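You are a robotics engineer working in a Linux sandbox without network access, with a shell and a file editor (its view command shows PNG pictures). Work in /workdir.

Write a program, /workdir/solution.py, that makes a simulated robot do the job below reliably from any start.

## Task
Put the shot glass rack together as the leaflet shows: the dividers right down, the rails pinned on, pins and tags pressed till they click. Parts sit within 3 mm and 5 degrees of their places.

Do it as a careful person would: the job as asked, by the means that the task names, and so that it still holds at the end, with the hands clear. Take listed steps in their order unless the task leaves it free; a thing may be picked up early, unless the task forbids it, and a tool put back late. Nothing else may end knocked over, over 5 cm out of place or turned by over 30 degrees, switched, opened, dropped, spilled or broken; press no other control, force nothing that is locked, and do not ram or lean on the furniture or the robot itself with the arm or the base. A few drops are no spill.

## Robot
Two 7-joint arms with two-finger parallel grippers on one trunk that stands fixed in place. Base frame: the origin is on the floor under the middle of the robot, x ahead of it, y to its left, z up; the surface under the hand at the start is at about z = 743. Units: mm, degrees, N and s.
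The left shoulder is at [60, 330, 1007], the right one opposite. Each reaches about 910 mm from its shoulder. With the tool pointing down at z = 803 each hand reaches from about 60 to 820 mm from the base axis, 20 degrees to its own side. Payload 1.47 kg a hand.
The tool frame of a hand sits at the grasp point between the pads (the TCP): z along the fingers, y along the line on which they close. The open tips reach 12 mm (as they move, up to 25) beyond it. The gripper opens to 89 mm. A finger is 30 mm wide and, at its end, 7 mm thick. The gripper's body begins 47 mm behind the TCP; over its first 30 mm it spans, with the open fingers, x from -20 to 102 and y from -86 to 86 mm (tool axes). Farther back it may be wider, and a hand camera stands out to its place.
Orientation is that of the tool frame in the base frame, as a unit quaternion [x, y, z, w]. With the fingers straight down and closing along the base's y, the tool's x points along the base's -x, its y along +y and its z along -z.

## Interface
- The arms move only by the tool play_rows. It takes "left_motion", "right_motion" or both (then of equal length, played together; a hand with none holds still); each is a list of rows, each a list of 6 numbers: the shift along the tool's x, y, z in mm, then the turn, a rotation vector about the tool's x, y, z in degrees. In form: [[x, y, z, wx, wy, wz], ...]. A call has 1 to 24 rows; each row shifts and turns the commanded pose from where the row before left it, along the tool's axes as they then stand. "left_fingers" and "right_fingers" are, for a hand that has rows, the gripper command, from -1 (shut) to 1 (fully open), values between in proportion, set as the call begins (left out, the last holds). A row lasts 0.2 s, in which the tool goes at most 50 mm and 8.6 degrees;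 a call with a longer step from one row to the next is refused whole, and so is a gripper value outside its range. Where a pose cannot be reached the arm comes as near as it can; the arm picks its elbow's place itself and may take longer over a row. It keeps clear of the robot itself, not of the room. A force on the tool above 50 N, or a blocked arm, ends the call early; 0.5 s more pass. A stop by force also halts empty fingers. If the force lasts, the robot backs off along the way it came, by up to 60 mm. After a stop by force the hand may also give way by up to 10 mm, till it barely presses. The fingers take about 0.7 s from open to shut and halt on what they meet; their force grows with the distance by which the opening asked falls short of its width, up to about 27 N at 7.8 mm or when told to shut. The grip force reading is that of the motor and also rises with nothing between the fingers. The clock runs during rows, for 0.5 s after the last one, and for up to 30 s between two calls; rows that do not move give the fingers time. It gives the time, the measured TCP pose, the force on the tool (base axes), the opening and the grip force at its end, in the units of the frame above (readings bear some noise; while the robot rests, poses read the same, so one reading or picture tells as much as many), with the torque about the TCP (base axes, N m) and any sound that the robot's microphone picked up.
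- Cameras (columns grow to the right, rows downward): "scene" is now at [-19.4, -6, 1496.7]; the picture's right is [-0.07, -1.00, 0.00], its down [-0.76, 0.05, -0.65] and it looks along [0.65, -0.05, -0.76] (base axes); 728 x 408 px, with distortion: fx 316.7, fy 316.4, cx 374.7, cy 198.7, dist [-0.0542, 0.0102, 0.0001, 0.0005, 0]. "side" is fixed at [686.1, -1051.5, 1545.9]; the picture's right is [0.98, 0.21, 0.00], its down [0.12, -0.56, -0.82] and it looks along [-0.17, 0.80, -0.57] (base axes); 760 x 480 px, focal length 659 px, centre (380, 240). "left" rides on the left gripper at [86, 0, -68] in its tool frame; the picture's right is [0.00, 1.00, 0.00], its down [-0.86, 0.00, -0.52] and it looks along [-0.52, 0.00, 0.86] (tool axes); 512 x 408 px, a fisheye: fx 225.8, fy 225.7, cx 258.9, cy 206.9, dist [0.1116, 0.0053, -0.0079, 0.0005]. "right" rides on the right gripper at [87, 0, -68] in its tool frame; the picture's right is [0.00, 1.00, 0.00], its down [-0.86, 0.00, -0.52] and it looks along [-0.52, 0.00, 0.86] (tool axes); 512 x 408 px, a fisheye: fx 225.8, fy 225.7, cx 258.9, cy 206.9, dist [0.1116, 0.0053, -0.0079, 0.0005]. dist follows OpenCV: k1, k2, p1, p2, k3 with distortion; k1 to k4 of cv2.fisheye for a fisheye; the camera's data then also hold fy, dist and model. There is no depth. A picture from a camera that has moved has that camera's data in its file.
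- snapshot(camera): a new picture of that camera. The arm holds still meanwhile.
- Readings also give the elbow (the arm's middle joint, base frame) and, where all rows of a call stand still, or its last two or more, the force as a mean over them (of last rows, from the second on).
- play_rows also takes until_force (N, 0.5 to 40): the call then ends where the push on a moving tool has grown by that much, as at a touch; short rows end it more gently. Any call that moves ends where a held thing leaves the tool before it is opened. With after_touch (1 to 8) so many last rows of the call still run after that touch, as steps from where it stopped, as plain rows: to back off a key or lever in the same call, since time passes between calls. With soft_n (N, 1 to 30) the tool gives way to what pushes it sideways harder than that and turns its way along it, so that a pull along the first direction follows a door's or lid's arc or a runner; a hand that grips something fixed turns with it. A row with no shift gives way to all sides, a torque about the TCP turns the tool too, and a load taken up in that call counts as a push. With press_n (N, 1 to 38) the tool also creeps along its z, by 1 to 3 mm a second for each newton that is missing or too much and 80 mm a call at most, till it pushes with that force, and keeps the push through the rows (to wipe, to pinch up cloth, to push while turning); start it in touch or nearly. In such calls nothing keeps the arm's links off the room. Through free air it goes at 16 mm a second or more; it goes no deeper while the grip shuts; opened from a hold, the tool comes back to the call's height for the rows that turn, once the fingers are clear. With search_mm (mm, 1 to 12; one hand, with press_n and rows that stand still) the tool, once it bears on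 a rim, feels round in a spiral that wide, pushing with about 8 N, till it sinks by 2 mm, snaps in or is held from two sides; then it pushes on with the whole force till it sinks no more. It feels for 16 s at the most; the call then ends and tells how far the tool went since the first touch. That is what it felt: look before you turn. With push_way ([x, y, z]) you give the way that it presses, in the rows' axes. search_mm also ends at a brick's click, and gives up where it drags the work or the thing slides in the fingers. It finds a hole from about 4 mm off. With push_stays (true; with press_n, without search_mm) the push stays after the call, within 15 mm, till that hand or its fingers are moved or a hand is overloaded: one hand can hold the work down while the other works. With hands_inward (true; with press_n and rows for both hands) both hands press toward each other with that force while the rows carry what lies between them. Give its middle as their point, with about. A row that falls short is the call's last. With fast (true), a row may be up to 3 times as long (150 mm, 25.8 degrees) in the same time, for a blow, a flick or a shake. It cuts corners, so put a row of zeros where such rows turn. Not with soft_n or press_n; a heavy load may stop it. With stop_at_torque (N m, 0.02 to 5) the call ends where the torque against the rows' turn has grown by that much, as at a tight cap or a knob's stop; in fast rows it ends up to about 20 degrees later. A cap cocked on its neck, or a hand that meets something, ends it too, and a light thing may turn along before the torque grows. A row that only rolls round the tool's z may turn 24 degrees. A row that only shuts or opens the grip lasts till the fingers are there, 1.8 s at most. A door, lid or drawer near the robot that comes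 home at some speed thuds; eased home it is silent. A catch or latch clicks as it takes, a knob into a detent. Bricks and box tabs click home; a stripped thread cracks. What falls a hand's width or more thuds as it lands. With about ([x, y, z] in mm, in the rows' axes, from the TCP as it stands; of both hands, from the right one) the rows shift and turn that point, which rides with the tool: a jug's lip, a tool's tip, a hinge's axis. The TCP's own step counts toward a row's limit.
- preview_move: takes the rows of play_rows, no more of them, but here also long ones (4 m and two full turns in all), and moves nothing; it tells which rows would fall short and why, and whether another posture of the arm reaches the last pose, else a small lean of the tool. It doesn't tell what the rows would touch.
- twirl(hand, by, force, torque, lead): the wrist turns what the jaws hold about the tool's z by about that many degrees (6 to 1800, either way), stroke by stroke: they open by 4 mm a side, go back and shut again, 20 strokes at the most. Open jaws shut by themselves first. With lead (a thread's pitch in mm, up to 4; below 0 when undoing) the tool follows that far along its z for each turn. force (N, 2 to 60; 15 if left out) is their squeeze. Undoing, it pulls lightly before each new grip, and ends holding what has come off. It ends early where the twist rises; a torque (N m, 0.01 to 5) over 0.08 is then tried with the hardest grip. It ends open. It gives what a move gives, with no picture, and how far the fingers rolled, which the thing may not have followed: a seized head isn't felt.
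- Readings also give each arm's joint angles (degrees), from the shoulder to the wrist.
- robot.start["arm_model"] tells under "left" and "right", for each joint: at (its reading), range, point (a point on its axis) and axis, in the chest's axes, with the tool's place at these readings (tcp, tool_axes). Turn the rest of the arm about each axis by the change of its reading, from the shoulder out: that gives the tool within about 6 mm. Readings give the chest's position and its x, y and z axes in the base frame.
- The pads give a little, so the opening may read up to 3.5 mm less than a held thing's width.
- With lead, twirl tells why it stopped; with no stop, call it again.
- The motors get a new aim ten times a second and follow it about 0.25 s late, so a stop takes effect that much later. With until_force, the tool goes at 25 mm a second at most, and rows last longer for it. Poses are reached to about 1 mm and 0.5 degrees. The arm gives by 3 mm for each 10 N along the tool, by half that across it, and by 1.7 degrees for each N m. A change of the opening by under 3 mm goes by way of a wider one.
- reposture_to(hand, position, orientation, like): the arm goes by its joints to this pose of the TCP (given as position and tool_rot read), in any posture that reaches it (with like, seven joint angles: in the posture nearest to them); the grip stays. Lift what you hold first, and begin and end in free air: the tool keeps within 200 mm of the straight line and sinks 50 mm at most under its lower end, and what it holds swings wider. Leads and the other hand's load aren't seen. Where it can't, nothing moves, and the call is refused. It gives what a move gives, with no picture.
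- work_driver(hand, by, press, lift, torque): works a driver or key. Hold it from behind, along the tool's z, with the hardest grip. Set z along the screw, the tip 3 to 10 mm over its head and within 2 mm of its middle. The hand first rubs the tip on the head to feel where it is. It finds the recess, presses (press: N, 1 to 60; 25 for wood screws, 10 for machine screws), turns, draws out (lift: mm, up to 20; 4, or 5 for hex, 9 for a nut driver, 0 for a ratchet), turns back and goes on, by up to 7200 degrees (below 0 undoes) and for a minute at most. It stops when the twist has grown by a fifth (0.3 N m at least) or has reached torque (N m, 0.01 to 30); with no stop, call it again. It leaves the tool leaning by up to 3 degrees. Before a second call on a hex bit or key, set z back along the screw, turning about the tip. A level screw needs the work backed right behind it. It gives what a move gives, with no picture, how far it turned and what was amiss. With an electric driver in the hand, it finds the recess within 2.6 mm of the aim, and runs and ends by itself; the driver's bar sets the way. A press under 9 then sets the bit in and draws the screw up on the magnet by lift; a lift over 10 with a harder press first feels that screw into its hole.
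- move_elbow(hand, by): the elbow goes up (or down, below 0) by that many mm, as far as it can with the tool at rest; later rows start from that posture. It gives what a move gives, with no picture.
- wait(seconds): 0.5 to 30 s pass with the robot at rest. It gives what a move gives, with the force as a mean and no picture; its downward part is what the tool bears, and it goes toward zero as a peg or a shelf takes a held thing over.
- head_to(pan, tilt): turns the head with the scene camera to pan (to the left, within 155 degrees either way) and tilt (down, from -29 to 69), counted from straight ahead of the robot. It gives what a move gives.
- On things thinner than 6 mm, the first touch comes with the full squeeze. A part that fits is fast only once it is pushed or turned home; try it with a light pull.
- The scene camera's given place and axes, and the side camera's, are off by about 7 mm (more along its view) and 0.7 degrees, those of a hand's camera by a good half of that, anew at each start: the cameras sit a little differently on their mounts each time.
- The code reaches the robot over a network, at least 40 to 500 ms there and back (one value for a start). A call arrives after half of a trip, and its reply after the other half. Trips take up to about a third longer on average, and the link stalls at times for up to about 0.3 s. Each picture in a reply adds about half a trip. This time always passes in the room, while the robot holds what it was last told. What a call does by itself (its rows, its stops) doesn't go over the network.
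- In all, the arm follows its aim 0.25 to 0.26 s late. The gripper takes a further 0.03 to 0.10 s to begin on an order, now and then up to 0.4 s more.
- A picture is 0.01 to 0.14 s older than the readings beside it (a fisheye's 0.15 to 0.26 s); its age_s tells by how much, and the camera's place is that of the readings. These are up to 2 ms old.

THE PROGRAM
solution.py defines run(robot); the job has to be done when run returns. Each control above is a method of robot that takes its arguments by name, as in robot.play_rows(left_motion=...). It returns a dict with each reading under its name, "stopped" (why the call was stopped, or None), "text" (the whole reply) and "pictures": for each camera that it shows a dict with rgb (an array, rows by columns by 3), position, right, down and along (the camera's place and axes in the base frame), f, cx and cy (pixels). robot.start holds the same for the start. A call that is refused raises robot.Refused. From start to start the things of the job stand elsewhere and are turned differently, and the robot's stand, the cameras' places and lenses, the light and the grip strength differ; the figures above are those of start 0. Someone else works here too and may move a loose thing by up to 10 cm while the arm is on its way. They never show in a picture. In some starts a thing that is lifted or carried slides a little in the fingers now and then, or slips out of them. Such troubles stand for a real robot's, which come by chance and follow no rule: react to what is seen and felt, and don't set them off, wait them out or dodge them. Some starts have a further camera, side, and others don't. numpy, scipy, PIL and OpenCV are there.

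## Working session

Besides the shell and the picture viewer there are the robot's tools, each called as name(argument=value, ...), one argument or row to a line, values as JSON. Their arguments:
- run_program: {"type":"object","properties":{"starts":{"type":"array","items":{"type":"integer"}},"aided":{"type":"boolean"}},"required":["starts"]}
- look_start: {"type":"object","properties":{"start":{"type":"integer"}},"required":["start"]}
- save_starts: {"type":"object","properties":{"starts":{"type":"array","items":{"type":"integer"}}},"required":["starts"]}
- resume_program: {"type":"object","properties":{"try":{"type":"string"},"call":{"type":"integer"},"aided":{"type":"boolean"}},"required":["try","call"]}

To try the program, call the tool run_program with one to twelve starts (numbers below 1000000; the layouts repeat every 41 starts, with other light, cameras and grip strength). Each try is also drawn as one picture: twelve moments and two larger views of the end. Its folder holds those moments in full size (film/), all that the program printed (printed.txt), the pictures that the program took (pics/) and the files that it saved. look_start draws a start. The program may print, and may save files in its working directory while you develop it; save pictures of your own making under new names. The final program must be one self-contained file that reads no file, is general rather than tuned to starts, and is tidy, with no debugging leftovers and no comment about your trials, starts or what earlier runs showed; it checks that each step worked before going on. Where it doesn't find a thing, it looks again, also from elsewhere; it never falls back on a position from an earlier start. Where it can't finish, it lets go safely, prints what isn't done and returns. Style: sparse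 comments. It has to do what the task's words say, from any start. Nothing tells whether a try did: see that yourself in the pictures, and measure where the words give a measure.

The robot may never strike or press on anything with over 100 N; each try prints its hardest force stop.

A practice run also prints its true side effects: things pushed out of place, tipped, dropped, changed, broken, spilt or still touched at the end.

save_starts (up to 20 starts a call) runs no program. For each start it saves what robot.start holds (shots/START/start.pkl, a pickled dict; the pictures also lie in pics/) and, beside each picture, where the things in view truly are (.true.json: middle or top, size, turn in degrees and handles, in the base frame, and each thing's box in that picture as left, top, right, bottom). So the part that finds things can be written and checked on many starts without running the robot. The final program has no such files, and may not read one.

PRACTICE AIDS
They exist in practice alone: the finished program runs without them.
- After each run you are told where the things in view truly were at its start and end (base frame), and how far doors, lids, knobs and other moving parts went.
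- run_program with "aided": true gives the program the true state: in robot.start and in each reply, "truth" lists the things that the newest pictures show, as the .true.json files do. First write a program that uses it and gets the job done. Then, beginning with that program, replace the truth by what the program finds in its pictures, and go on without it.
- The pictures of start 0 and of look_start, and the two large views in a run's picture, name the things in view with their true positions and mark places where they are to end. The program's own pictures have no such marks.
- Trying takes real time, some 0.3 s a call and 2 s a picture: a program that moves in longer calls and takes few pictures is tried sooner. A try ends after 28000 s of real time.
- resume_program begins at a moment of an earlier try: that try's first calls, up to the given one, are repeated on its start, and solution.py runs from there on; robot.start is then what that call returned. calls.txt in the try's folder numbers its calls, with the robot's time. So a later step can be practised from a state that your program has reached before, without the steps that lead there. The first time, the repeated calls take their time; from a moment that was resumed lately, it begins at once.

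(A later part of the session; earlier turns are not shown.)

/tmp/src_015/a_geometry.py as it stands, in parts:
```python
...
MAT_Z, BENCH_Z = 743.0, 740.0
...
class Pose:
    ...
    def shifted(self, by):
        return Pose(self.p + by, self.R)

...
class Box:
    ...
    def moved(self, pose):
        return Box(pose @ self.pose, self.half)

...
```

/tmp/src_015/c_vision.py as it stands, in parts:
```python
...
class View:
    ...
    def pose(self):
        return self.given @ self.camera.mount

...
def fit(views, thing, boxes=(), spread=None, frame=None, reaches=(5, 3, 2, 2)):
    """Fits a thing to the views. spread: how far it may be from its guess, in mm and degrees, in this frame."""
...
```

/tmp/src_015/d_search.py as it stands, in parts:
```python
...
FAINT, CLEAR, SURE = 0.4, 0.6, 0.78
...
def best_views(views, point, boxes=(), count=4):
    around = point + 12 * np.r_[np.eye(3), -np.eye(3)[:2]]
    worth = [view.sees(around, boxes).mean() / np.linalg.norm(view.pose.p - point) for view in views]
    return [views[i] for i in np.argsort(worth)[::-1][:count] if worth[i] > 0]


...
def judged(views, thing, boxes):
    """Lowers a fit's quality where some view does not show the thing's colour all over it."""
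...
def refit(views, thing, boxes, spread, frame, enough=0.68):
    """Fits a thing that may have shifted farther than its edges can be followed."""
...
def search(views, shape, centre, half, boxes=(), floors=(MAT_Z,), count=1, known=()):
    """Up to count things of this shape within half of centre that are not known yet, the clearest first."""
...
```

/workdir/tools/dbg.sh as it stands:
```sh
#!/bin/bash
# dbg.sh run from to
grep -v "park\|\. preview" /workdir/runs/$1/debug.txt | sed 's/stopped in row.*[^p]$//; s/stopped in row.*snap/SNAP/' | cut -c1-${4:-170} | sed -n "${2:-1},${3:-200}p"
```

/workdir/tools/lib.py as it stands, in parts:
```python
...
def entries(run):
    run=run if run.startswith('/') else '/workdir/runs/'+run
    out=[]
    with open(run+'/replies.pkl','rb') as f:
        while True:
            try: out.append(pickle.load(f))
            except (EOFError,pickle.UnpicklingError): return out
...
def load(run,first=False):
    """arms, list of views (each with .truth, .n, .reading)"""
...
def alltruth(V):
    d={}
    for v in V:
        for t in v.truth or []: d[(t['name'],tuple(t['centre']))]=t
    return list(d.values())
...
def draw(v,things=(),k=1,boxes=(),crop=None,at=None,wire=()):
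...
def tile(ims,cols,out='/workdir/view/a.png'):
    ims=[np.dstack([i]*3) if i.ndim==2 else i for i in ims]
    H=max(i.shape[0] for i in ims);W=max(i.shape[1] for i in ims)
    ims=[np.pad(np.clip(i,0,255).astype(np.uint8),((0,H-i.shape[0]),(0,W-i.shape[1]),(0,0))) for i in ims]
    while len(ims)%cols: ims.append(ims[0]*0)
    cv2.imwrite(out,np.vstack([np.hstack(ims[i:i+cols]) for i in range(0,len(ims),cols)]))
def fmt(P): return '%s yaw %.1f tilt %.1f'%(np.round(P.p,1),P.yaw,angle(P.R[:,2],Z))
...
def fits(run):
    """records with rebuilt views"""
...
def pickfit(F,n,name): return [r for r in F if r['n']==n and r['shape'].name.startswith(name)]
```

```bash
cd /workdir && tools/dbg.sh 015_start33 40 140 150 | grep -v "feel\|watch" | head -50
```

```text
[#123 p28 252s]     locate_rack rack q0.81 [408.3  -0.8 739.9] yaw 89.9 tilt 0.0 | err [-1. -1. -0.] y90 t0 moved [-0.3 -0.  -0.1 -0.   0.  -0. ] 0s
[#123 p28 252s]     measure_load long divider q0.52 [437.3   1.1 850. ] yaw -90.2 tilt 0.2 | err [-1.  1. -0.] y-90 t0 moved [-1.7  0.7  0.6  0.3 -0.4
   . #127 left [438.8, -3.7, 805.1] F [0.0, -0.2, 1.0] gap 2.8 
[#131 p30 275s]     locate_rack rack q0.77 [408.2  -3.4 740. ] yaw 89.9 tilt 0.0 | err [-1. -0.  0.] y90 t0 moved [-2.6  0.2  0.  -0.   0.  -0.1] 0s
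[#131 p30 275s]     misplacement long divider q0.47 [437.9  -3.4 773. ] yaw 89.9 tilt 0.2 | err [-0. -0.  1.] y-90 t0 moved [-0.   0.2  0.9  0.2  0.  
[#131 p30 275s] FILL 1 long divider
[#131 p30 275s]  choose long divider [668.7 131.1 770.5] left FIT w 3 gap 19 aside 0 lean 0 yaw -180 cost 4.6
[#134 p31 284s]     recheck long divider q0.59 [668.6 130.4 770.5] yaw 0.1 tilt 0.1 | err [-0. -1.  1.] y0 t0 moved [-0.1 -0.7  0.   0.3 -0.  -0. ] 4s
[#134 p31 284s]  picked False gap 18.6
[#143 p34 300s]   search long divider 1 4s
[#143 p34 300s]       long divider q0.67 [668.7 130.9 770.1] yaw 0.1 tilt 0.3 | err [-0. -0.  0.] y0 t0
[#143 p34 300s]  choose long divider [668.7 130.9 770.1] left FIT w 3 gap 19 aside 0 lean 0 yaw -180 cost 4.6
[#147 p35 312s]     recheck long divider q0.57 [668.6 129.5 770.1] yaw 0.1 tilt 2.0 | err [-0. -2.  0.] y0 t0 moved [-0.1 -1.4  0.1 -1.7  0.  -0.1] 4s
[#155 p35 332s]  picked True gap 2.7
[#166 p37 358s]     locate_rack rack q0.79 [408.6  -3.1 740. ] yaw 89.9 tilt 0.1 | err [-0. -0. -0.] y90 t0 moved [ 0.3 -0.4 -0.   0.   0.   0. ] 0s
[#166 p37 358s]     measure_load long divider q0.84 [379.   -4.  849.4] yaw -90.2 tilt 0.5 | err [-0. -1. -1.] y-90 t0 moved [ 1.4  0.5  0.4  0.2 -0.1
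   . #171 left [379.4, -2.6, 804.1] F [0.4, 0.3, 0.4] gap 2.7 
[#175 p39 376s]     locate_rack rack q0.75 [408.9  -3.  739.8] yaw 89.8 tilt 0.1 | err [-0. -1. -0.] y90 t0 moved [ 0.1 -0.3 -0.2  0.1  0.  -0.1] 0s
[#175 p39 376s]     misplacement long divider q0.61 [378.4  -2.9 772.2] yaw 89.8 tilt 0.1 | err [-1.  0.  0.] y-90 t0 moved [-0.   0.5  0.3 -0.1 -0.1 
[#175 p39 376s] FILL 2 short divider
[#175 p39 376s]  choose short divider [669.3 239.  770.6] left FIT w 3 gap 19 aside 0 lean 0 yaw -180 cost 3.4
[#179 p40 392s]     recheck short divider q0.90 [669.3 238.5 770.6] yaw 0.0 tilt 0.1 | err [ 0. -0.  1.] y0 t0 moved [ 0.1 -0.5  0.  -0.2 -0.  -0. ] 0
   . #188 left [667.2, 237.9, 869.4] F [-0.1, 0.2, 0.3] gap 0.0 
[#188 p40 409s] PRINT Trying again: the short divider slipped from the left hand.
[#188 p40 409s] FILL 2 short divider
[#188 p40 409s]  choose short divider [668.7 203.1 770.9] left FIT w 3 gap 19 aside 0 lean 0 yaw -180 cost 3.4
[#191 p41 412s]     recheck short divider q0.89 [668.9 202.1 770.9] yaw -0.0 tilt 0.9 | err [-0. -1.  1.] y0 t0 moved [ 0.2 -1.   0.  -0.9  0.  -0.1] 
[#200 p41 429s]  picked True gap 2.7
[#209 p43 446s]     locate_rack rack q0.78 [409.1  -3.2 739.9] yaw 89.9 tilt 0.1 | err [ 0. -1. -0.] y90 t0 moved [-0.2 -0.2 -0.1 -0.  -0.1  0. ] 0s
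[#209 p43 446s]     measure_load short divider q0.85 [407.9  -3.  852.5] yaw -0.4 tilt 0.3 | err [-0.  0. -0.] y0 t0 moved [-0.6  0.4  1.1 -0.   0.1  
   . #217 left [410.6, -3.3, 805.4] F [0.6, 0.3, 0.6] gap 2.7 
[#221 p45 469s]     locate_rack rack q0.78 [409.6  -3.6 739.9] yaw 90.0 tilt 0.1 | err [-0. -1. -0.] y90 t0 moved [-0.5 -0.5 -0.1  0.  -0.1  0.1] 0s
[#221 p45 469s]     misplacement short divider q0.74 [409.6  -3.6 772.2] yaw -180.0 tilt 0.3 | err [-0. -1.  0.] y0 t0 moved [ 0.  -0.1  0.4  0.4 -0. 
[#221 p45 469s] FILL 3 short divider
[#221 p45 469s]  choose short divider [669.1 167.2 770.7] left FIT w 3 gap 19 aside 0 lean 0 yaw -180 cost 3.4
[#224 p46 474s]     recheck short divider q0.94 [669.2 166.7 770.7] yaw -179.9 tilt 0.3 | err [ 0. -0.  1.] y0 t0 moved [ 0.1 -0.4  0.  -0.1 -0.  -0. 
[#234 p46 491s]  picked True gap 2.7
[#244 p48 512s]     locate_rack rack q0.80 [409.4  -3.4 740. ] yaw 90.0 tilt 0.1 | err [-1. -0.  0.] y90 t0 moved [ 0.2  0.2  0.  -0.  -0.1  0. ] 0s
[#244 p48 512s]     measure_load short divider q0.81 [409.1 -63.2 850.2] yaw 179.7 tilt 0.4 | err [-1. -0.  0.] y0 t0 moved [-0.6  0.6  0.6  0.1 -0.1 
   . #249 left [410.5, -62.4, 805.4] F [-0.1, 0.3, 1.0] gap 2.6 
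[#253 p50 529s]     locate_rack rack q0.77 [409.1  -3.5 740.1] yaw 90.4 tilt 0.0 | err [ 0. -0.  0.] y90 t0 moved [-0.1  0.3  0.1  0.  -0.   0.4] 0s
[#253 p50 529s]     misplacement short divider q0.74 [409.6 -63.7 772.4] yaw -179.6 tilt 0.3 | err [-0. -1.  0.] y0 t0 moved [ 0.   0.2  0.4  0.3 -0.1
[#253 p50 529s] FILL 4 short divider
[#262 p53 543s]   search short divider 1 12s
[#262 p53 543s]       short divider q0.75 [663.  286.4 744.2] yaw 4.3 tilt 95.6 | err [ 0. -1.  1.] y4 t93
[#262 p53 543s]  choose NONE
[#271 p56 571s]   search short divider 1 8s
[#271 p56 571s]       short divider q0.89 [663.2 286.6 743.2] yaw -175.7 tilt 94.7 | err [ 0. -0.  0.] y4 t93
[#271 p56 571s]  choose NONE
[#271 p56 571s]  shoved False
```

```bash
cd /workdir && cat > /tmp/v1.py <<'E'
exec(open('/workdir/tools/lib.py').read())
ims=[]
for run,a,b in (('015_start3',256,266),('015_start33',253,263)):
    A,V=load(run)
    for v in V:
        if a<v.n<=b: ims.append(v.rgb[...,::-1])
    print([ (t['name'],t['centre'],t['yaw'],t['tilt'],t.get('size')) for t in alltruth([v for v in V if a<v.n<=b]) if 'comb' in t['name'] or 'stand' in t['name'] or 'short' in t['name'] or 'mat' in t['name']])
tile(ims,3)
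E
python /tmp/v1.py
```

```text
[('short divider', [623.0, 268.0, 781.0], 1.0, 8, [179.0, 3.0, 54.0]), ('short divider', [362.0, 2.0, 772.0], 0.0, 0, [179.0, 3.0, 54.0]), ('short divider', [361.0, -58.0, 772.0], 0.0, 0, [179.0, 3.0, 54.0])]
[('short divider', [410.0, -63.0, 772.0], 0.0, 0, [179.0, 3.0, 54.0]), ('short divider', [410.0, -2.0, 772.0], 0.0, 0, [179.0, 3.0, 54.0]), ('short divider', [663.0, 287.0, 743.0], 4.0, 93, [179.0, 3.0, 54.0])]
```

View /workdir/view/a.png

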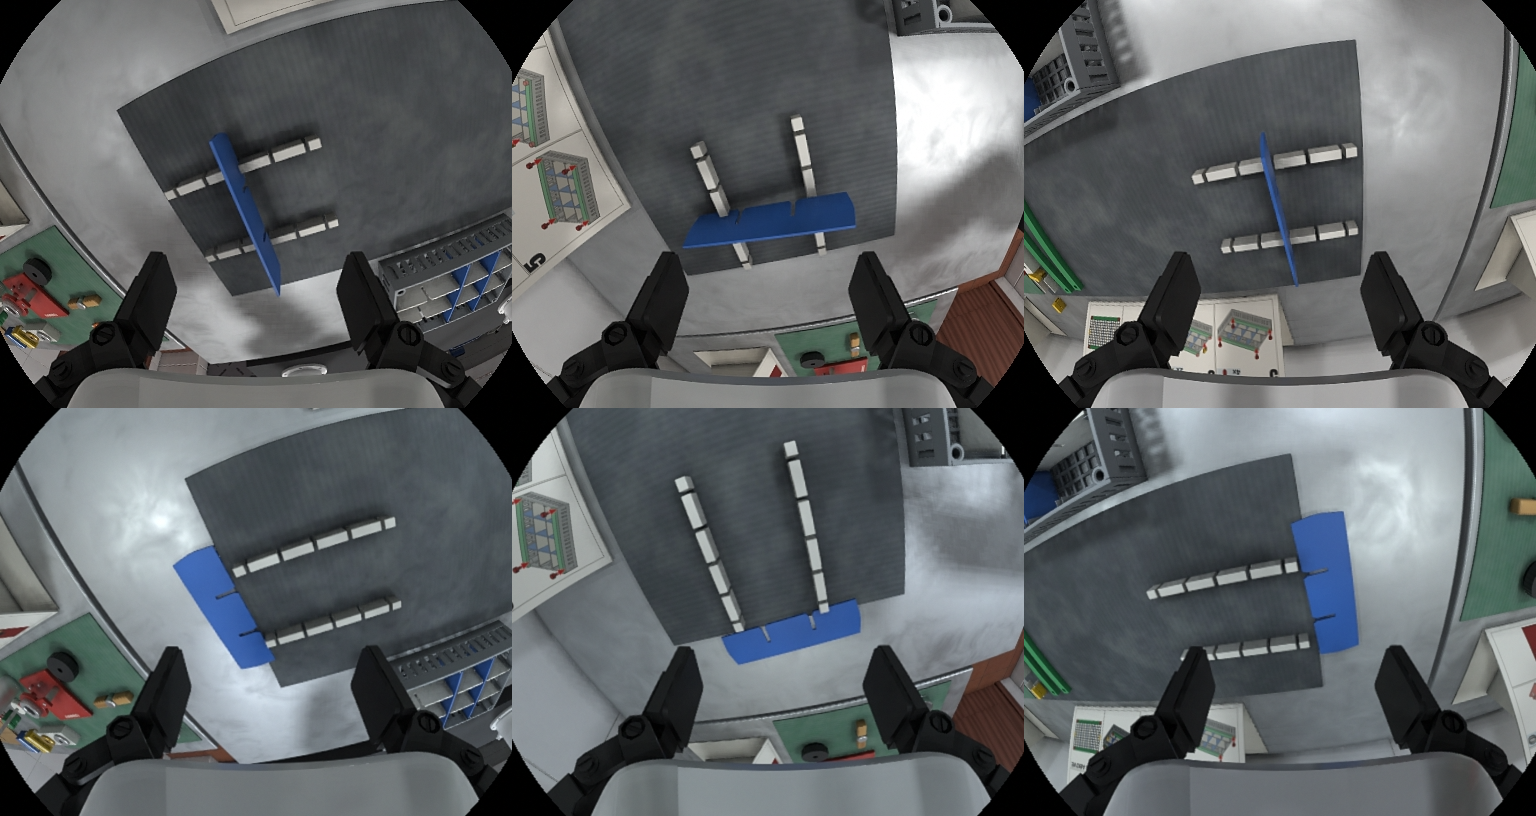

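```bash
cd /workdir && ls tools; grep -h "PRINT Trying" runs/01[345]_*/debug.txt | sed 's/.*Trying again: //; s/stopped in row.*//' | sort | uniq -c | sort -rn; sed -n 60,100p tools/lib.py
```

```text
base.py
build.sh
calls.py
cam0.py
dbg.sh
debug.py
exp_survey.py
hooks.py
lib.py
mosaic.py
p.py
skip.py
t_cal.py
t_load.py
t_miss.py
t_plan.py
t_search.py
t_shove.py
t_slot.py
tile.py
truth.py
     16 the rack is not in sight.
     16 the grasp missed the rail.
     12 the short divider did not go in.
     12 the short divider cannot be grasped where it was seen.
     11 the grasp missed the pin.
      7 the pin slipped from the right hand.
      4 the short divider slipped from the left hand.
      4 the long divider did not go in.
      3 the views of the rack do not agree.
      2 the tag slipped from the right hand.
      2 the tag did not go in.
      2 the pin did not go in.
      1 the rail did not go in.
      1 the rail cannot be grasped where it was seen.
      1 the pin slipped from the left hand.
      1 the long divider slipped from the left hand.
      1 the long divider does not sit right.
      1 the left hand was stopped on its way: 
      1 the left hand does not get to its place.
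      1 the hand-over missed.
      1 the grasp missed the tag.
      1 the grasp missed the long divider.
      1 it found no way there; nothing moved.
    cv2.imwrite(out,np.vstack([np.hstack(ims[i:i+cols]) for i in range(0,len(ims),cols)]))
def fmt(P): return '%s yaw %.1f tilt %.1f'%(np.round(P.p,1),P.yaw,angle(P.R[:,2],Z))
SH={s.name:s for s in (MAT,RACK,LONG,SHORT,RAIL,PIN,TAG)}
def pictures(run):
    out={}; n=0
    for name,args,d in entries(run)[1:]:
        n+='refused' not in d
        if name=='snapshot': out[n]=(d,args['camera'])
    return out
def fits(run):
    """records with rebuilt views"""
    P=pictures(run); out=[]; cache={}
    with open('/workdir/runs/'+run+'/fits.pkl','rb') as f:
        while True:
            try: r=pickle.load(f)
            except (EOFError,pickle.UnpicklingError): return out
            V=[]
            for n,h,mount,cast,g in r['views']:
                c=Camera.__new__(Camera); c.mount=Pose(*mount); c.cast=cast
                if n not in cache: cache[n]=decode(P[n][0])['pictures'][h]
                v=View(cache[n],c,[Box(Pose(*p),hf) for p,hf in g]); v.n=n; v.truth=P[n][0].get('truth'); V.append(v)
            r['views']=V; r['boxes']=[Box(Pose(*p),hf) for p,hf in r['boxes']]; sh=SH[r['shape']]
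            if 'marks' in r and sh is RACK:
                sh=copy.copy(RACK); sh.marks=r['marks']; sh.clues=r.get('clues') or sh.clues; sh.yaws=r.get('yaws',sh.yaws)
                if 'sboxes' in r: sh.boxes=[Box(Pose(*p),hf) for p,hf in r['sboxes']]
            r['shape']=sh; r['result']=[Thing(sh,Pose(*p),q) for p,q in r['result']]
            if r['kind']=='refit': r['thing']=Thing(sh,Pose(*r['pose']))
            else: r['known']=[Thing(sh,Pose(*p)) for p in r['known']]
            out.append(r)
def rerun(r):
    if r['kind']=='refit': return [refit(r['views'],r['thing'],r['boxes'],r['spread'],Pose(r.get('pivot',r['thing'].pose.p),r['axes']))]
    return search(r['views'],r['shape'],r['centre'],r['half'],r['boxes'],r['floors'],r['count'],r['known'])
def pickfit(F,n,name): return [r for r in F if r['n']==n and r['shape'].name.startswith(name)]
```

```bash
cd /workdir && cat tools/skip.py; cat > /tmp/t1.py <<'E'
exec(open('/workdir/tools/lib.py').read())
F=fits('015_start3')
for n in (265,275,284,293):
    r=pickfit(F,n,'short')[0]
    t=time.time()
    x=r['result'][0]
    near=best_views(r['views'],x.pose.p,r['boxes'])
    y=refit(near,x,r['boxes'],(4,4,5,5,4,3),x.pose,SURE)
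    print(n,'polish',fmt(y.pose),y.quality,time.time()-t)
    t=time.time()
    for x in search(r['views'],r['shape'],r['centre'],r['half'],r['boxes'],(MAT_Z-1,MAT_Z+17),r['count'],r['known']):
        y=refit(near,x,r['boxes'],(4,4,5,5,4,3),x.pose,SURE)
        print('  floors',fmt(x.pose),x.quality,fmt(y.pose),y.quality,time.time()-t)
E
python /tmp/t1.py
```

```text
def _work(self):
    bench = self.bench
    self.attempt(bench.survey_rack, lambda: bench.mat is not None, 4)
    bench.survey_parts()
    self.attempt(self.carry_rack, lambda: self.work_place and np.linalg.norm(bench.rack.pose.p - self.work_place.p) < 30, 5)
    for i in (5, 6, 7, 8, 9, 10, 11, 12):
        slot = bench.slots[i]
        with contextlib.suppress(Unfinished):
            self.attempt(lambda: self.fill(slot), lambda: slot.done, 4)
Job.work = _work
265 polish [622.3 268.  781.9] yaw 0.4 tilt 7.9 0.9188906053528278 0.2763552665710449
  floors [622.2 267.9 782.2] yaw 0.2 tilt 7.5 0.9127690998144777 [622.3 268.  782. ] yaw 0.4 tilt 7.9 0.9191778107124867 2.422236919403076
275 polish [622.5 267.9 782. ] yaw 0.4 tilt 7.9 0.9112274940964953 0.2769796848297119
  floors [622.2 267.9 782.2] yaw 0.3 tilt 7.6 0.9022483321328291 [622.4 267.9 782. ] yaw 0.4 tilt 7.9 0.9099573669584333 2.4487853050231934
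284 polish [622.2 267.9 782.2] yaw 0.5 tilt 8.0 0.9161718333649437 0.26586031913757324
  floors [621.7 267.9 782.5] yaw 0.6 tilt 7.7 0.9111948443325448 [622.2 267.9 782.3] yaw 0.5 tilt 8.1 0.9164193542962693 2.4283676147460938
293 polish [622.5 268.2 781.9] yaw -179.5 tilt 7.9 0.9541465568301015 2.6385226249694824
  floors [620.7 267.6 785.8] yaw -0.8 tilt 2.4 0.6251591170614351 [622.5 268.3 782. ] yaw 0.5 tilt 7.9 0.957194135876034 4.303014039993286
```

```bash
cd /workdir && cat > /tmp/t2.py <<'E'
exec(open('/workdir/tools/lib.py').read())
import re,os
for run in sorted(os.listdir('runs')):
    if run[:3] not in ('012','013','014','015'): continue
    L=[(int(m.group(1)),m.group(2),m.group(3)) for m in re.finditer(r'\[#(\d+) .*the (.*) slipped from the (\w+)',open(f'runs/{run}/debug.txt').read())]
    if not L: continue
    R={};n=0;prev=None
    for name,args,d in entries(run)[1:]:
        n+='refused' not in d
        if 'left_position' in d: R[n]=(args,d,prev); prev=d
    for n,what,h in L:
        a,d,p=R[max(k for k in R if k<=n)]
        print(run,n,what,h,p[h+'_position'],'->',d[h+'_position'],len(a.get(h+'_motion',[])),(d['stopped'] or '')[:50],d.get('heard'))
E
python /tmp/t2.py
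```

```text
012_start13 305 pin right [658.7, -388.7, 831.4] -> [590.5, -78.7, 863.3] 18 stopped in row 15 (right hand): the held thing lef None
012_start13 319 pin right [625.0, -357.8, 837.5] -> [588.0, -84.4, 864.2] 13 stopped in row 10 (right hand): the held thing lef None
012_start25 451 pin right [757.1, -332.6, 837.7] -> [647.7, -65.6, 864.9] 13 stopped in row 10 (right hand): the held thing lef None
013_start1 173 short divider left [618.1, 401.2, 868.7] -> [541.8, 274.1, 881.6] 16 stopped in row 6 (left hand): the held thing left  None
013_start1 378 pin right [579.0, -230.9, 835.7] -> [553.7, -123.0, 853.9] 16 stopped in row 9 (right hand): the held thing left None
013_start11 423 pin right [643.6, -405.7, 839.8] -> [574.6, -183.3, 854.3] 17 stopped in row 10 (right hand): the held thing lef None
013_start11 560 pin right [547.6, -403.4, 836.7] -> [587.1, -113.8, 803.8] 10 stopped in row 10 (right hand): the held thing lef None
013_start11 657 tag right [823.9, -412.8, 805.9] -> [815.0, -396.7, 836.1] 5 stopped in row 5 (right hand): the held thing left None
013_start16 124 long divider left [620.1, 230.1, 834.2] -> [621.1, 230.3, 869.6] 5 stopped in row 5 (left hand): the held thing left  None
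013_start16 264 short divider left [617.7, 304.1, 868.6] -> [399.1, 45.7, 881.7] 14 stopped in row 10 (left hand): the held thing left None
013_start22 327 pin right [560.6, -264.5, 807.9] -> [559.0, -265.3, 830.8] 5 stopped in row 5 (right hand): the held thing left None
013_start22 341 pin right [538.9, -337.9, 834.1] -> [533.0, -122.9, 860.8] 24 stopped in row 20 (right hand): the held thing lef None
013_start22 485 pin right [559.4, -264.6, 866.3] -> [343.7, -149.4, 881.2] 14 stopped in row 10 (right hand): the held thing lef None
013_start7 450 pin right [555.6, 10.4, 815.0] -> [550.3, 62.3, 808.5] 12 stopped in row 8 (right hand): the held thing left None
013_start7 522 tag right [753.3, -188.2, 855.8] -> [365.3, -124.0, 921.7] 16 stopped in row 12 (right hand): the held thing lef None
015_start27 519 pin left [526.8, 30.4, 877.6] -> [527.1, 30.3, 878.0] 0 stopped in row 2 (left hand): the held thing left  thud
015_start3 256 short divider left [620.6, 266.2, 834.1] -> [619.5, 267.2, 869.7] 5  None
015_start33 188 short divider left [668.3, 238.3, 834.1] -> [667.2, 237.9, 869.4] 5 stopped in row 5 (left hand): the held thing left  None
```

```bash
cd /workdir && for r in 015_start31 015_start34 015_start46 015_start27; do echo == $r; grep -v "park\|\. preview\|watch" runs/$r/debug.txt | grep -B7 "did not go in\|not sit right\|hand-over missed" | sed 's/stopped in row.*[^p]$//; s/stopped in row.*snap/SNAP/' | cut -c1-175; done
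```

```text
== 015_start31
[#123 p28 221s]     locate_rack rack q0.83 [360.  -1. 740.] yaw 90.1 tilt 0.0 | err [ 0. -0. -0.] y-90 t0 moved [-0.3  0.1 -0.   0.  -0.  -0. ] 0s
[#123 p28 221s]     measure_load long divider q0.79 [391.7   0.9 851.3] yaw -89.7 tilt 0.9 | err [ 1. -9.  0.] y-90 t0 moved [-0.5  0.1  0.7  0.6  0.3  0.1] 4s
[#128 p28 233s]     feel left True rest [ 0.3  1.  -0.6] F [0.6, -1.2, 3.3]
   . #129 left [390.0, -4.0, 832.3] F [-0.5, -0.9, 0.2] gap 2.8 
[#129 p28 235s]     feel left False rest [  0.4   1.5 -21.1] F [-0.5, -0.9, 0.2]
   . #130 left [389.9, -4.1, 832.3] F [0.4, -0.8, 1.5] gap 2.8 
[#130 p28 237s]     feel left False rest [  0.5   1.6 -33.1] F [0.4, -0.8, 1.5]
[#131 p28 240s] PRINT Trying again: the long divider did not go in.
== 015_start34
[#152 p35 295s]     locate_rack rack q0.76 [359.2   1.2 739.9] yaw 89.8 tilt 0.0 | err [ 0. -1. -0.] y-90 t0 moved [-0.3 -0.1 -0.1  0.   0.   0. ] 0s
[#152 p35 295s]     measure_load long divider q0.81 [329.5   0.6 851.4] yaw 89.9 tilt 0.5 | err [-1. 10.  0.] y-90 t0 moved [-0.2  0.2  0.9  0.6 -0.1  0.1] 0s
[#154 p35 300s]     feel left True rest [-0.2  0.3 -0.7] F [0.2, 1.0, 1.9]
   . #155 left [330.0, 1.4, 831.5] F [-0.7, 0.6, 1.7] gap 2.8 
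[#155 p35 303s]     feel left False rest [ -0.3   0.4 -20.9] F [-0.7, 0.6, 1.7]
   . #156 left [330.5, 1.2, 831.5] F [-1.4, 0.5, 0.7] gap 2.8 
[#156 p35 305s]     feel left False rest [ -0.8   0.6 -32.9] F [-1.4, 0.5, 0.7]
[#157 p35 307s] PRINT Trying again: the long divider did not go in.
--
[#163 p37 313s]     measure_load long divider q0.67 [330.2  -8.4 855.4] yaw 89.8 tilt 9.8 | err [0. 3. 3.] y-90 t15 moved [ 7.5  0.2 -4.9  0.3  9.6  0.1] 6s
[#168 p39 325s]     locate_rack rack q0.73 [359.2   1.1 740. ] yaw 89.8 tilt 0.1 | err [0. 0. 0.] y-90 t0 moved [-0.1 -0.1  0.   0.1  0.   0. ] 0s
[#168 p39 325s]     measure_load long divider q0.79 [329.   -0.8 842.2] yaw 89.5 tilt 2.1 | err [0. 0. 3.] y-90 t5 moved [ 1.7 -0.3  1.2 -0.2  1.9 -0. ] 0s
[#170 p39 330s]     feel left True rest [-0.2 -0.3  0.1] F [0.6, 0.5, -0.8]
[#171 p39 334s]     feel left True rest [ 0.3  0.9 -1.1] F [-0.5, -0.8, 2.2]
   . #172 left [329.3, 7.5, 805.3] F [-0.2, -1.0, 1.3] gap 2.7 
[#172 p39 337s]     feel left False rest [ 0.3  0.3 -9. ] F [-0.2, -1.0, 1.3]
[#173 p39 341s] PRINT Trying again: the long divider did not go in.
== 015_start46
[#281 p58 596s]     feel right True rest [0.4 1.1 0.3] F [0.0, -0.5, 0.1]
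[#282 p58 598s]     feel right True rest [-0.4 -0.2  0.2] F [0.0, -0.4, 0.4]
[#287 p58 606s]  picked True gap 18.8
[#296 p60 620s]     locate_rack rack q0.74 [410.2  -3.5 740. ] yaw 90.7 tilt 0.0 | err [ 0. -1. -0.] y-89 t0 moved [ 0.   0.1 -0.   0.  -0.  -0.1] 0s
[#296 p60 620s]     measure_load rail q0.89 [497.8  -1.7 828.3] yaw 90.6 tilt 0.1 | err [1. 0. 0.] y91 t1 moved [-0.1  0.7 -0.6  0.4  0.2 -0.1] 0s
   . #301 right [495.6, -1.7, 831.3] F [0.9, -0.3, 0.0] gap 18.8 
[#301 p60 629s]     feel right False rest [-1.3 -0.3 -7. ] F [0.9, -0.3, 0.0]
[#302 p60 630s] PRINT Trying again: the rail did not go in.
--
[#735 p137 1474s]     locate_rack rack q0.82 [413.8  -4.9 740.1] yaw 90.7 tilt 0.0 | err [ 1. -1.  0.] y-89 t0 moved [-0.6 -0.8  0.1 -0.  -0.  -0. ] 0s
[#735 p137 1474s]     measure_load tag q0.62 [411.6 116.1 841.8] yaw -178.5 tilt 8.9 | err [-0.  0.  4.] y91 t2 moved [ 1.7 -0.7 -3.5  0.7 -8.8 -0.8] 5s
[#740 p139 1484s]     locate_rack rack q0.81 [414.1  -4.7 740.1] yaw 90.7 tilt 0.0 | err [ 1. -1.  0.] y-89 t0 moved [ 0.2 -0.3  0.1 -0.  -0.  -0. ] 0s
[#740 p139 1484s]     measure_load tag q0.55 [411.5 118.  827.3] yaw -179.7 tilt 2.4 | err [ 0. -0.  4.] y90 t9 moved [-0.3 -0.3  0.1 -1.2  2.   0.3] 4s
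[#742 p139 1493s]     feel right True rest [ 0.3 -0.6 -0.7] F [-2.2, -1.8, 3.6]
   . #743 right [416.5, 118.8, 829.7] F [-0.2, 0.1, 0.6] gap 10.5 
[#743 p139 1495s]     feel right False rest [ -0.2  -0.9 -10.9] F [-0.2, 0.1, 0.6]
[#744 p139 1498s] PRINT Trying again: the tag did not go in.
[#744 p139 1498s] FILL 12 tag
[#754 p141 1517s]     locate_rack rack q0.84 [413.9  -4.5 740. ] yaw 90.7 tilt 0.0 | err [ 1. -0. -0.] y-90 t0 moved [ 0.2  0.2 -0.   0.  -0.  -0. ] 0s
[#754 p141 1517s]     measure_load tag q0.69 [412.  117.6 835.9] yaw 0.4 tilt 0.4 | err [ 0. -0.  4.] y-89 t7 moved [-0.1  0.4  0.6 -0.2  0.4  0.4] 5s
[#756 p141 1527s]     feel right True rest [-0.2 -0.8 -1. ] F [-0.1, -2.8, 0.5]
   . #757 right [408.8, 118.0, 829.4] F [-0.4, -0.5, 0.8] gap 10.5 
[#757 p141 1529s]     feel right False rest [  0.1  -0.8 -10.2] F [-0.4, -0.5, 0.8]
[#758 p141 1532s] PRINT Trying again: the tag did not go in.
== 015_start27
[#150 p35 302s]     measure_load long divider q0.92 [326.1  -0.1 843.4] yaw 90.0 tilt 0.3 | err [ 0. -0.  0.] y-90 t3 moved [-0.3  0.1 -0.  -0.   0.1 -0. ] 0s
[#156 p35 312s]     feel left True rest [-0.4  0.2 -0.6] F [0.1, -1.3, -1.0]
[#157 p35 316s]     feel left True rest [ 0.3  0.6 -1.1] F [0.0, -0.9, 1.0]
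   . #158 left [328.7, 0.2, 811.8] F [-1.1, 0.0, 1.0] gap 3.2 
[#158 p35 319s]     feel left False rest [-0.1  0.6 -7.1] F [-1.1, 0.0, 1.0]
[#162 p37 322s]     locate_rack rack q0.73 [356.8  -0.2 739.7] yaw 90.1 tilt 0.1 | err [-1. -0. -0.] y90 t0 moved [-0.4  0.4 -0.3 -0.  -0.  -0.1] 0s
[#162 p37 322s]     misplacement long divider q0.82 [326.4  -0.3 773.8] yaw 90.1 tilt 0.4 | err [-1.  1.  2.] y-90 t0 moved [-0.   0.3  2.1  0.3 -0.2 -0. ] 0s
[#162 p37 322s] PRINT Trying again: the long divider does not sit right.
--
[#483 p99 887s]     recheck pin q0.75 [ 653.3 -329.4  751.4] yaw 8.7 tilt 75.8 | err [-2.  5.  2.] y7 t90 moved [-0.5  1.8 -0.1  0.  -0.   0.6] 0s
[#485 p99 892s]     feel right True rest [-0.3  0.3  1.3] F [-0.4, -0.1, 0.0]
[#486 p99 894s]     feel right True rest [-0.8  0.1 -2.6] F [0.2, -0.9, 3.1]
[#491 p99 902s]  picked True gap 8.1
[#491 p99 902s]  pass_on right
[#498 p101 914s]     measure_load pin q0.79 [525.7   8.  873.3] yaw 87.6 tilt 30.4 | err [-0.  3.  8.] y-180 t52 moved [-12.4   0.3  -0.9   2.6  -8.   -1.2] 2s
[#501 p101 922s]     feel left True rest [-0.2  0.4 -1.1] F [-0.2, -0.2, 0.4]
[#505 p101 929s] PRINT Trying again: the hand-over missed.
```

```bash
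cd /workdir && cat > /tmp/t3.py <<'E'
exec(open('/workdir/tools/lib.py').read())
for run,n in (('015_start31',123),('015_start34',152),('015_start33',123),('015_start33',166),('015_start3',121),('015_start27',150)):
    F=fits(run)
    r=pickfit(F,n,'long')[0]
    frame=Pose(r['pivot'],r['axes'])
    out=[]
    for d in (0,-14,-7,7,14):
        s=d*r['thing'].pose.R[:,0]
        y=judged(r['views'],fit(r['views'],r['thing'].moved(Pose(s)),r['boxes'],r['spread'],frame.shifted(s)),r['boxes'])
        out.append('%d: y%.1f q%.2f'%(d,y.pose.p[1],y.quality))
    y=refit(r['views'],r['thing'],r['boxes'],r['spread'],frame,0.9)
    print(run,out,'wide y%.1f q%.2f'%(y.pose.p[1],y.quality),[t['centre'] for t in r['views'][0].truth if t['name']=='long divider' and t['centre'][2]>800])
E
python /tmp/t3.py; grep -h "measure_load" runs/01[45]_*/debug.txt | grep "divider\|rail" | sed 's/.*measure_load //' | awk '{print}' | python -c "
import sys,re
import numpy as np
for l in sys.stdin:
    m=re.match(r'(.*) q([\d.]+) .*err \[(.*?)\]',l)
    if m:
        e=np.array(m.group(3).split(),float)
        if np.abs(e).max()>2.5: print(l.strip()[:110])
"
```

```text
015_start31 ['0: y-0.3 q0.77', '-14: y10.8 q0.89', '-7: y10.6 q0.89', '7: y-7.3 q0.73', '14: y-13.9 q0.70'] wide y0.9 q0.79 [[391.0, 10.0, 851.0]]
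015_start34 ['0: y0.6 q0.81', '-14: y-10.0 q0.90', '-7: y-9.7 q0.90', '7: y7.7 q0.80', '14: y14.2 q0.74'] wide y-9.7 q0.90 [[330.0, -9.0, 851.0]]
015_start33 ['0: y-2.6 q0.50', '-14: y13.3 q0.48', '-7: y1.6 q0.51', '7: y-2.9 q0.50', '14: y-16.6 q0.45'] wide y1.1 q0.52 [[438.0, 0.0, 850.0]]
015_start33 ['0: y-4.0 q0.84', '-14: y10.8 q0.75', '-7: y-1.9 q0.82', '7: y-4.1 q0.84', '14: y-18.4 q0.70'] wide y-4.0 q0.84 [[379.0, -3.0, 850.0]]
015_start3 ['0: y-3.8 q0.85', '-14: y10.5 q0.82', '-7: y-0.7 q0.84', '7: y-4.0 q0.85', '14: y-17.7 q0.75'] wide y-3.8 q0.85 [[391.0, -4.0, 849.0]]
015_start27 ['0: y-0.1 q0.92', '-14: y-14.5 q0.82', '-7: y-0.4 q0.92', '7: y0.3 q0.92', '14: y13.2 q0.82'] wide y-0.1 q0.92 [[326.0, 0.0, 843.0]]
long divider q0.79 [391.7   0.9 851.3] yaw -89.7 tilt 0.9 | err [ 1. -9.  0.] y-90 t0 moved [-0.5  0.1  0.7  0
long divider q0.85 [389.6  13.7 846. ] yaw -90.4 tilt 1.0 | err [ 1.  2. -6.] y-90 t14 moved [-14.3  -0.4   4.
long divider q0.83 [390.7  -2.2 842.9] yaw -89.6 tilt 0.4 | err [-0.  1. -6.] y-90 t15 moved [ 0.6  0.1  0.2 -
long divider q0.81 [329.5   0.6 851.4] yaw 89.9 tilt 0.5 | err [-1. 10.  0.] y-90 t0 moved [-0.2  0.2  0.9  0.
long divider q0.67 [330.2  -8.4 855.4] yaw 89.8 tilt 9.8 | err [0. 3. 3.] y-90 t15 moved [ 7.5  0.2 -4.9  0.3 
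long divider q0.79 [329.   -0.8 842.2] yaw 89.5 tilt 2.1 | err [0. 0. 3.] y-90 t5 moved [ 1.7 -0.3  1.2 -0.2  
```

```bash
cd /workdir && grep -l "389.6  13.7 846" runs/01[45]_*/debug.txt; f=$(grep -l "389.6  13.7 846" runs/01[45]_*/debug.txt); grep -v "park\|\. preview\|watch" $f | grep -B8 -A14 "389.6  13.7 846" | sed 's/stopped in row.*[^p]$//' | cut -c1-185
```

```text
runs/015_start31/debug.txt
[#128 p28 233s]     feel left True rest [ 0.3  1.  -0.6] F [0.6, -1.2, 3.3]
   . #129 left [390.0, -4.0, 832.3] F [-0.5, -0.9, 0.2] gap 2.8 
[#129 p28 235s]     feel left False rest [  0.4   1.5 -21.1] F [-0.5, -0.9, 0.2]
   . #130 left [389.9, -4.1, 832.3] F [0.4, -0.8, 1.5] gap 2.8 
[#130 p28 237s]     feel left False rest [  0.5   1.6 -33.1] F [0.4, -0.8, 1.5]
[#131 p28 240s] PRINT Trying again: the long divider did not go in.
[#131 p28 240s] FILL 0 long divider
[#138 p30 249s]     locate_rack rack q0.82 [360.1  -1.2 740. ] yaw 90.1 tilt 0.0 | err [ 0. -0.  0.] y-90 t0 moved [-0.1 -0.   0.   0.  -0.  -0. ] 0s
[#138 p30 249s]     measure_load long divider q0.85 [389.6  13.7 846. ] yaw -90.4 tilt 1.0 | err [ 1.  2. -6.] y-90 t14 moved [-14.3  -0.4   4.6  -0.7   0.7   0.2] 1s
[#141 p32 258s]     locate_rack rack q0.82 [360.2  -1.  739.9] yaw 90.1 tilt 0.0 | err [ 0. -0. -0.] y-90 t0 moved [ 0.1 -0.1 -0.1 -0.  -0.   0. ] 0s
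[#141 p32 258s]     measure_load long divider q0.83 [390.7  -2.2 842.9] yaw -89.6 tilt 0.4 | err [-0.  1. -6.] y-90 t15 moved [ 0.6  0.1  0.2 -0.1 -0.3 -0.1] 0s
[#143 p32 268s]     feel left True rest [ 0.5 -0.7  0.6] F [0.4, 0.7, -0.4]
[#144 p32 271s]     feel left True rest [-1.   0.1 -2.5] F [-0.3, 1.5, 3.2]
[#145 p32 275s]     feel left True rest [-0.5  0.7 -0.7] F [1.0, 3.0, 6.9]
[#149 p34 278s]     locate_rack rack q0.68 [360.3  -2.5 740. ] yaw 90.3 tilt 0.0 | err [0. 3. 0.] y-90 t0 moved [-1.4 -0.1  0.   0.   0.   0.1] 0s
[#149 p34 278s]     misplacement long divider q0.90 [390.3  -2.3 772.5] yaw 90.3 tilt 0.1 | err [0. 3. 0.] y-90 t0 moved [-0.  -0.   0.4  0.1 -0.   0. ] 0s
[#149 p34 278s] FILL 1 long divider
[#149 p34 278s]  choose long divider [619.1 331.1 770.8] left FIT w 3 gap 19 aside 0 lean 1 yaw -180 cost 4.0
[#152 p35 283s]     recheck long divider q0.73 [619.2 330.7 770.9] yaw -0.1 tilt 0.7 | err [ 0. -0.  1.] y0 t0 moved [ 0.2 -0.3  0.1 -0.2 -0.1 -0.1] 0s
[#154 p35 287s]     feel left True rest [-1.  -0.6 -1.2] F [-0.3, 0.3, -0.6]
[#155 p35 289s]     feel left True rest [ 0.5 -0.5  0.2] F [0.6, 0.3, -0.1]
[#160 p35 296s]  picked True gap 2.7
[#166 p37 307s]     locate_rack rack q0.86 [360.6  -4.8 740.1] yaw 90.2 tilt 0.0 | err [1. 0. 0.] y-90 t0 moved [-2.3 -0.3  0.1  0.  -0.  -0.1] 0s
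```

```bash
cd /workdir && cat > /tmp/t4.py <<'E'
exec(open('/workdir/tools/lib.py').read())
F=fits('015_start31')
r=pickfit(F,141,'long')[0]
print([t for t in r['views'][0].truth if t['name']=='long divider'])
tile([draw(v,r['result'],1.5,r['boxes']) for v in r['views']],2)
E
python /tmp/t4.py
```

```text
[{'name': 'long divider', 'centre': [391.0, -3.0, 849.0], 'size': [239.0, 3.0, 54.0], 'yaw': -90.0, 'tilt': 15, 'foot_top_z': [792.0, 906.0]}, {'name': 'long divider', 'centre': [619.0, 331.0, 770.0], 'size': [239.0, 3.0, 54.0], 'yaw': 0.0, 'tilt': 0, 'foot_top_z': [743.0, 797.0]}]
```

View /workdir/view/a.png

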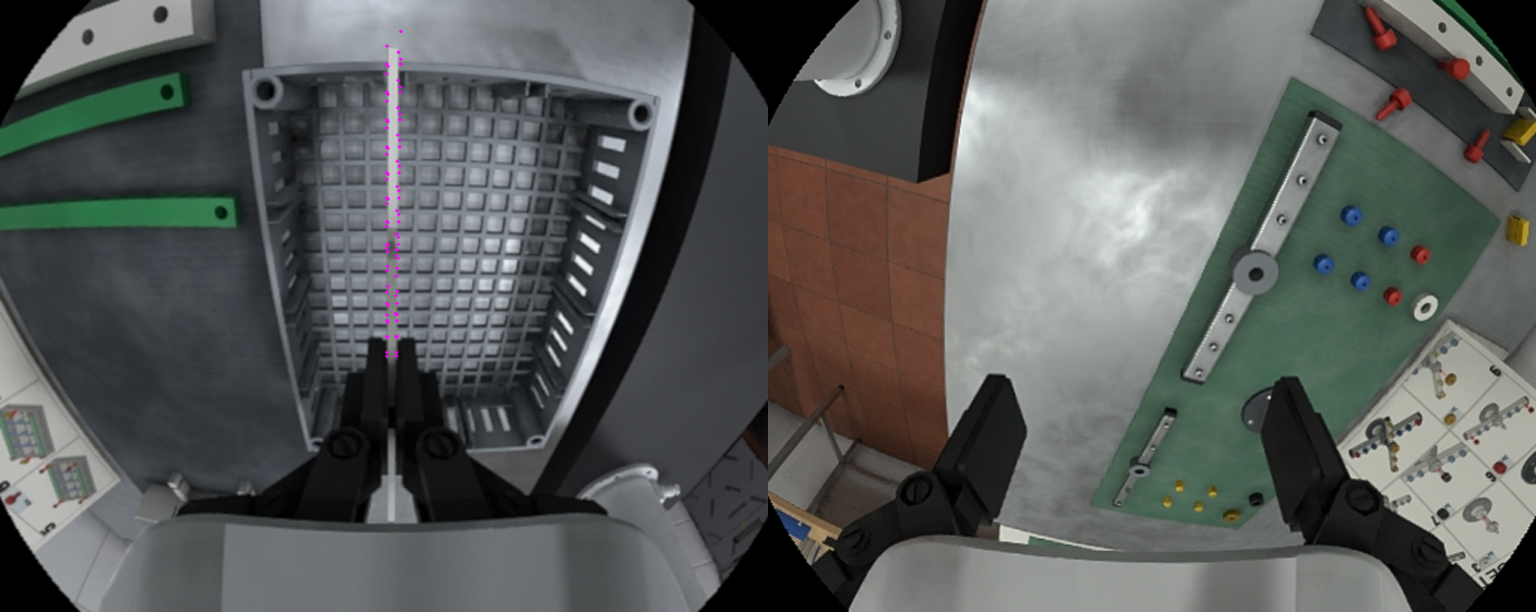

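```bash
cd /workdir && awk '/\[#11[5-9] /,/\[#142 /' runs/015_start31/debug.txt | cut -c1-260 | grep -v "feel\|locate_rack"; grep -h " watch " runs/01[45]_*/debug.txt | python -c "
import sys,re
import numpy as np
n=b=0
for l in sys.stdin:
    p=[np.array(x.split(','),float) for x in re.findall(r'array\(\[(.*?)\]',l)]
    n+=1
    if np.linalg.norm((p[0]-p[1])[:2])>330: b+=1; print(l.strip())
print(n,b)"
```

```text
[#251 p52 474s]   watch {'left': (array([399., 430., 982.]), 70), 'right': (array([445.,   1., 854.]), -89)}
[#321 p68 598s]   watch {'left': (array([401., 428., 978.]), 70), 'right': (array([449.,  -1., 854.]), -89)}
[#270 p53 502s]   watch {'left': (array([398., 431., 980.]), 70), 'right': (array([445.,  46., 851.]), -91)}
[#299 p60 562s]   watch {'left': (array([400., 430., 979.]), 70), 'right': (array([440.,  -1., 853.]), -89)}
[#279 p55 490s]   watch {'left': (array([398., 429., 980.]), 70), 'right': (array([446.,   0., 854.]), -90)}
[#265 p53 520s]   watch {'left': (array([402., 430., 980.]), 70), 'right': (array([445.,  -2., 853.]), -90)}
[#138 p30 249s]   watch {'left': (array([390.,  -2., 884.]), 90), 'right': (array([ 399., -431.,  981.]), -70)}
[#141 p32 258s]   watch {'left': (array([391., -18., 881.]), 90), 'right': (array([ 399., -431.,  981.]), -70)}
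[#329 p65 618s]   watch {'left': (array([400., 429., 979.]), 70), 'right': (array([444.,  -3., 853.]), -90)}
[#309 p62 636s]   watch {'left': (array([401., 432., 980.]), 70), 'right': (array([495.,  -2., 853.]), -89)}
323 10
```

```bash
cd /workdir && grep -n "" runs/015_start31/debug.txt | sed -n '/#131 p28/,/#142 /p' | cut -c1-330 | grep -v "feel\|locate_rack" | head; f=$(grep -l "#251 p52 474s" runs/01[45]_*/debug.txt); echo $f; grep -B8 "#251 p52 474s.*watch" $f | cut -c1-330
```

```text
52:[#131 p28 240s] PRINT Trying again: the long divider did not go in.
53:[#131 p28 240s] FILL 0 long divider
54:[#131 p28 240s]   park right
55:[#138 p30 249s]   watch {'left': (array([390.,  -2., 884.]), 90), 'right': (array([ 399., -431.,  981.]), -70)}
57:[#138 p30 249s]     measure_load long divider q0.85 [389.6  13.7 846. ] yaw -90.4 tilt 1.0 | err [ 1.  2. -6.] y-90 t14 moved [-14.3  -0.4   4.6  -0.7   0.7   0.2] 1s
58:[#141 p32 258s]   watch {'left': (array([391., -18., 881.]), 90), 'right': (array([ 399., -431.,  981.]), -70)}
60:[#141 p32 258s]     measure_load long divider q0.83 [390.7  -2.2 842.9] yaw -89.6 tilt 0.4 | err [-0.  1. -6.] y-90 t15 moved [ 0.6  0.1  0.2 -0.1 -0.3 -0.1] 0s
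65:[#149 p34 278s]     misplacement long divider q0.90 [390.3  -2.3 772.5] yaw 90.3 tilt 0.1 | err [0. 3. 0.] y-90 t0 moved [-0.  -0.   0.4  0.1 -0.   0. ] 0s
66:[#149 p34 278s] FILL 1 long divider
67:[#149 p34 278s]  choose long divider [619.1 331.1 770.8] left FIT w 3 gap 19 aside 0 lean 1 yaw -180 cost 4.0
runs/014_start2/debug.txt
[#230 p49 444s]  choose rail [ 617.7 -103.1  749.3] right FIT w 19 gap 35 aside 0 lean 0 yaw 178 cost 3.5
[#233 p50 449s]     recheck rail q0.99 [ 617.1 -102.8  749.2] yaw -1.6 tilt 0.2 | err [0. 0. 0.] y-2 t0 moved [-0.7  0.3 -0.1 -0.  -0.2 -0. ] 0s
[#237 p50 456s]     feel right True rest [-0.8  0.5  0.3] F [-0.5, -0.5, 0.6]
[#238 p50 458s]     feel right True rest [-0.2 -0.7 -0.5] F [-0.6, 0.0, -0.1]
[#243 p50 466s]  picked True gap 18.9
[#243 p50 466s]   park left
   . preview left hand would fall short: row 18, 19, 20 (row 18: the arm would meet the robot's body; short by 13.0 mm and 9.0 degrees; another posture of the arm reaches the last pose)
   . preview left hand would fall short: row 18, 19 (row 18: the arm would meet the robot's body; short by 24.0 mm and 15.0 degrees; another posture of the arm reaches the last pose)
[#251 p52 474s]   watch {'left': (array([399., 430., 982.]), 70), 'right': (array([445.,   1., 854.]), -89)}
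```

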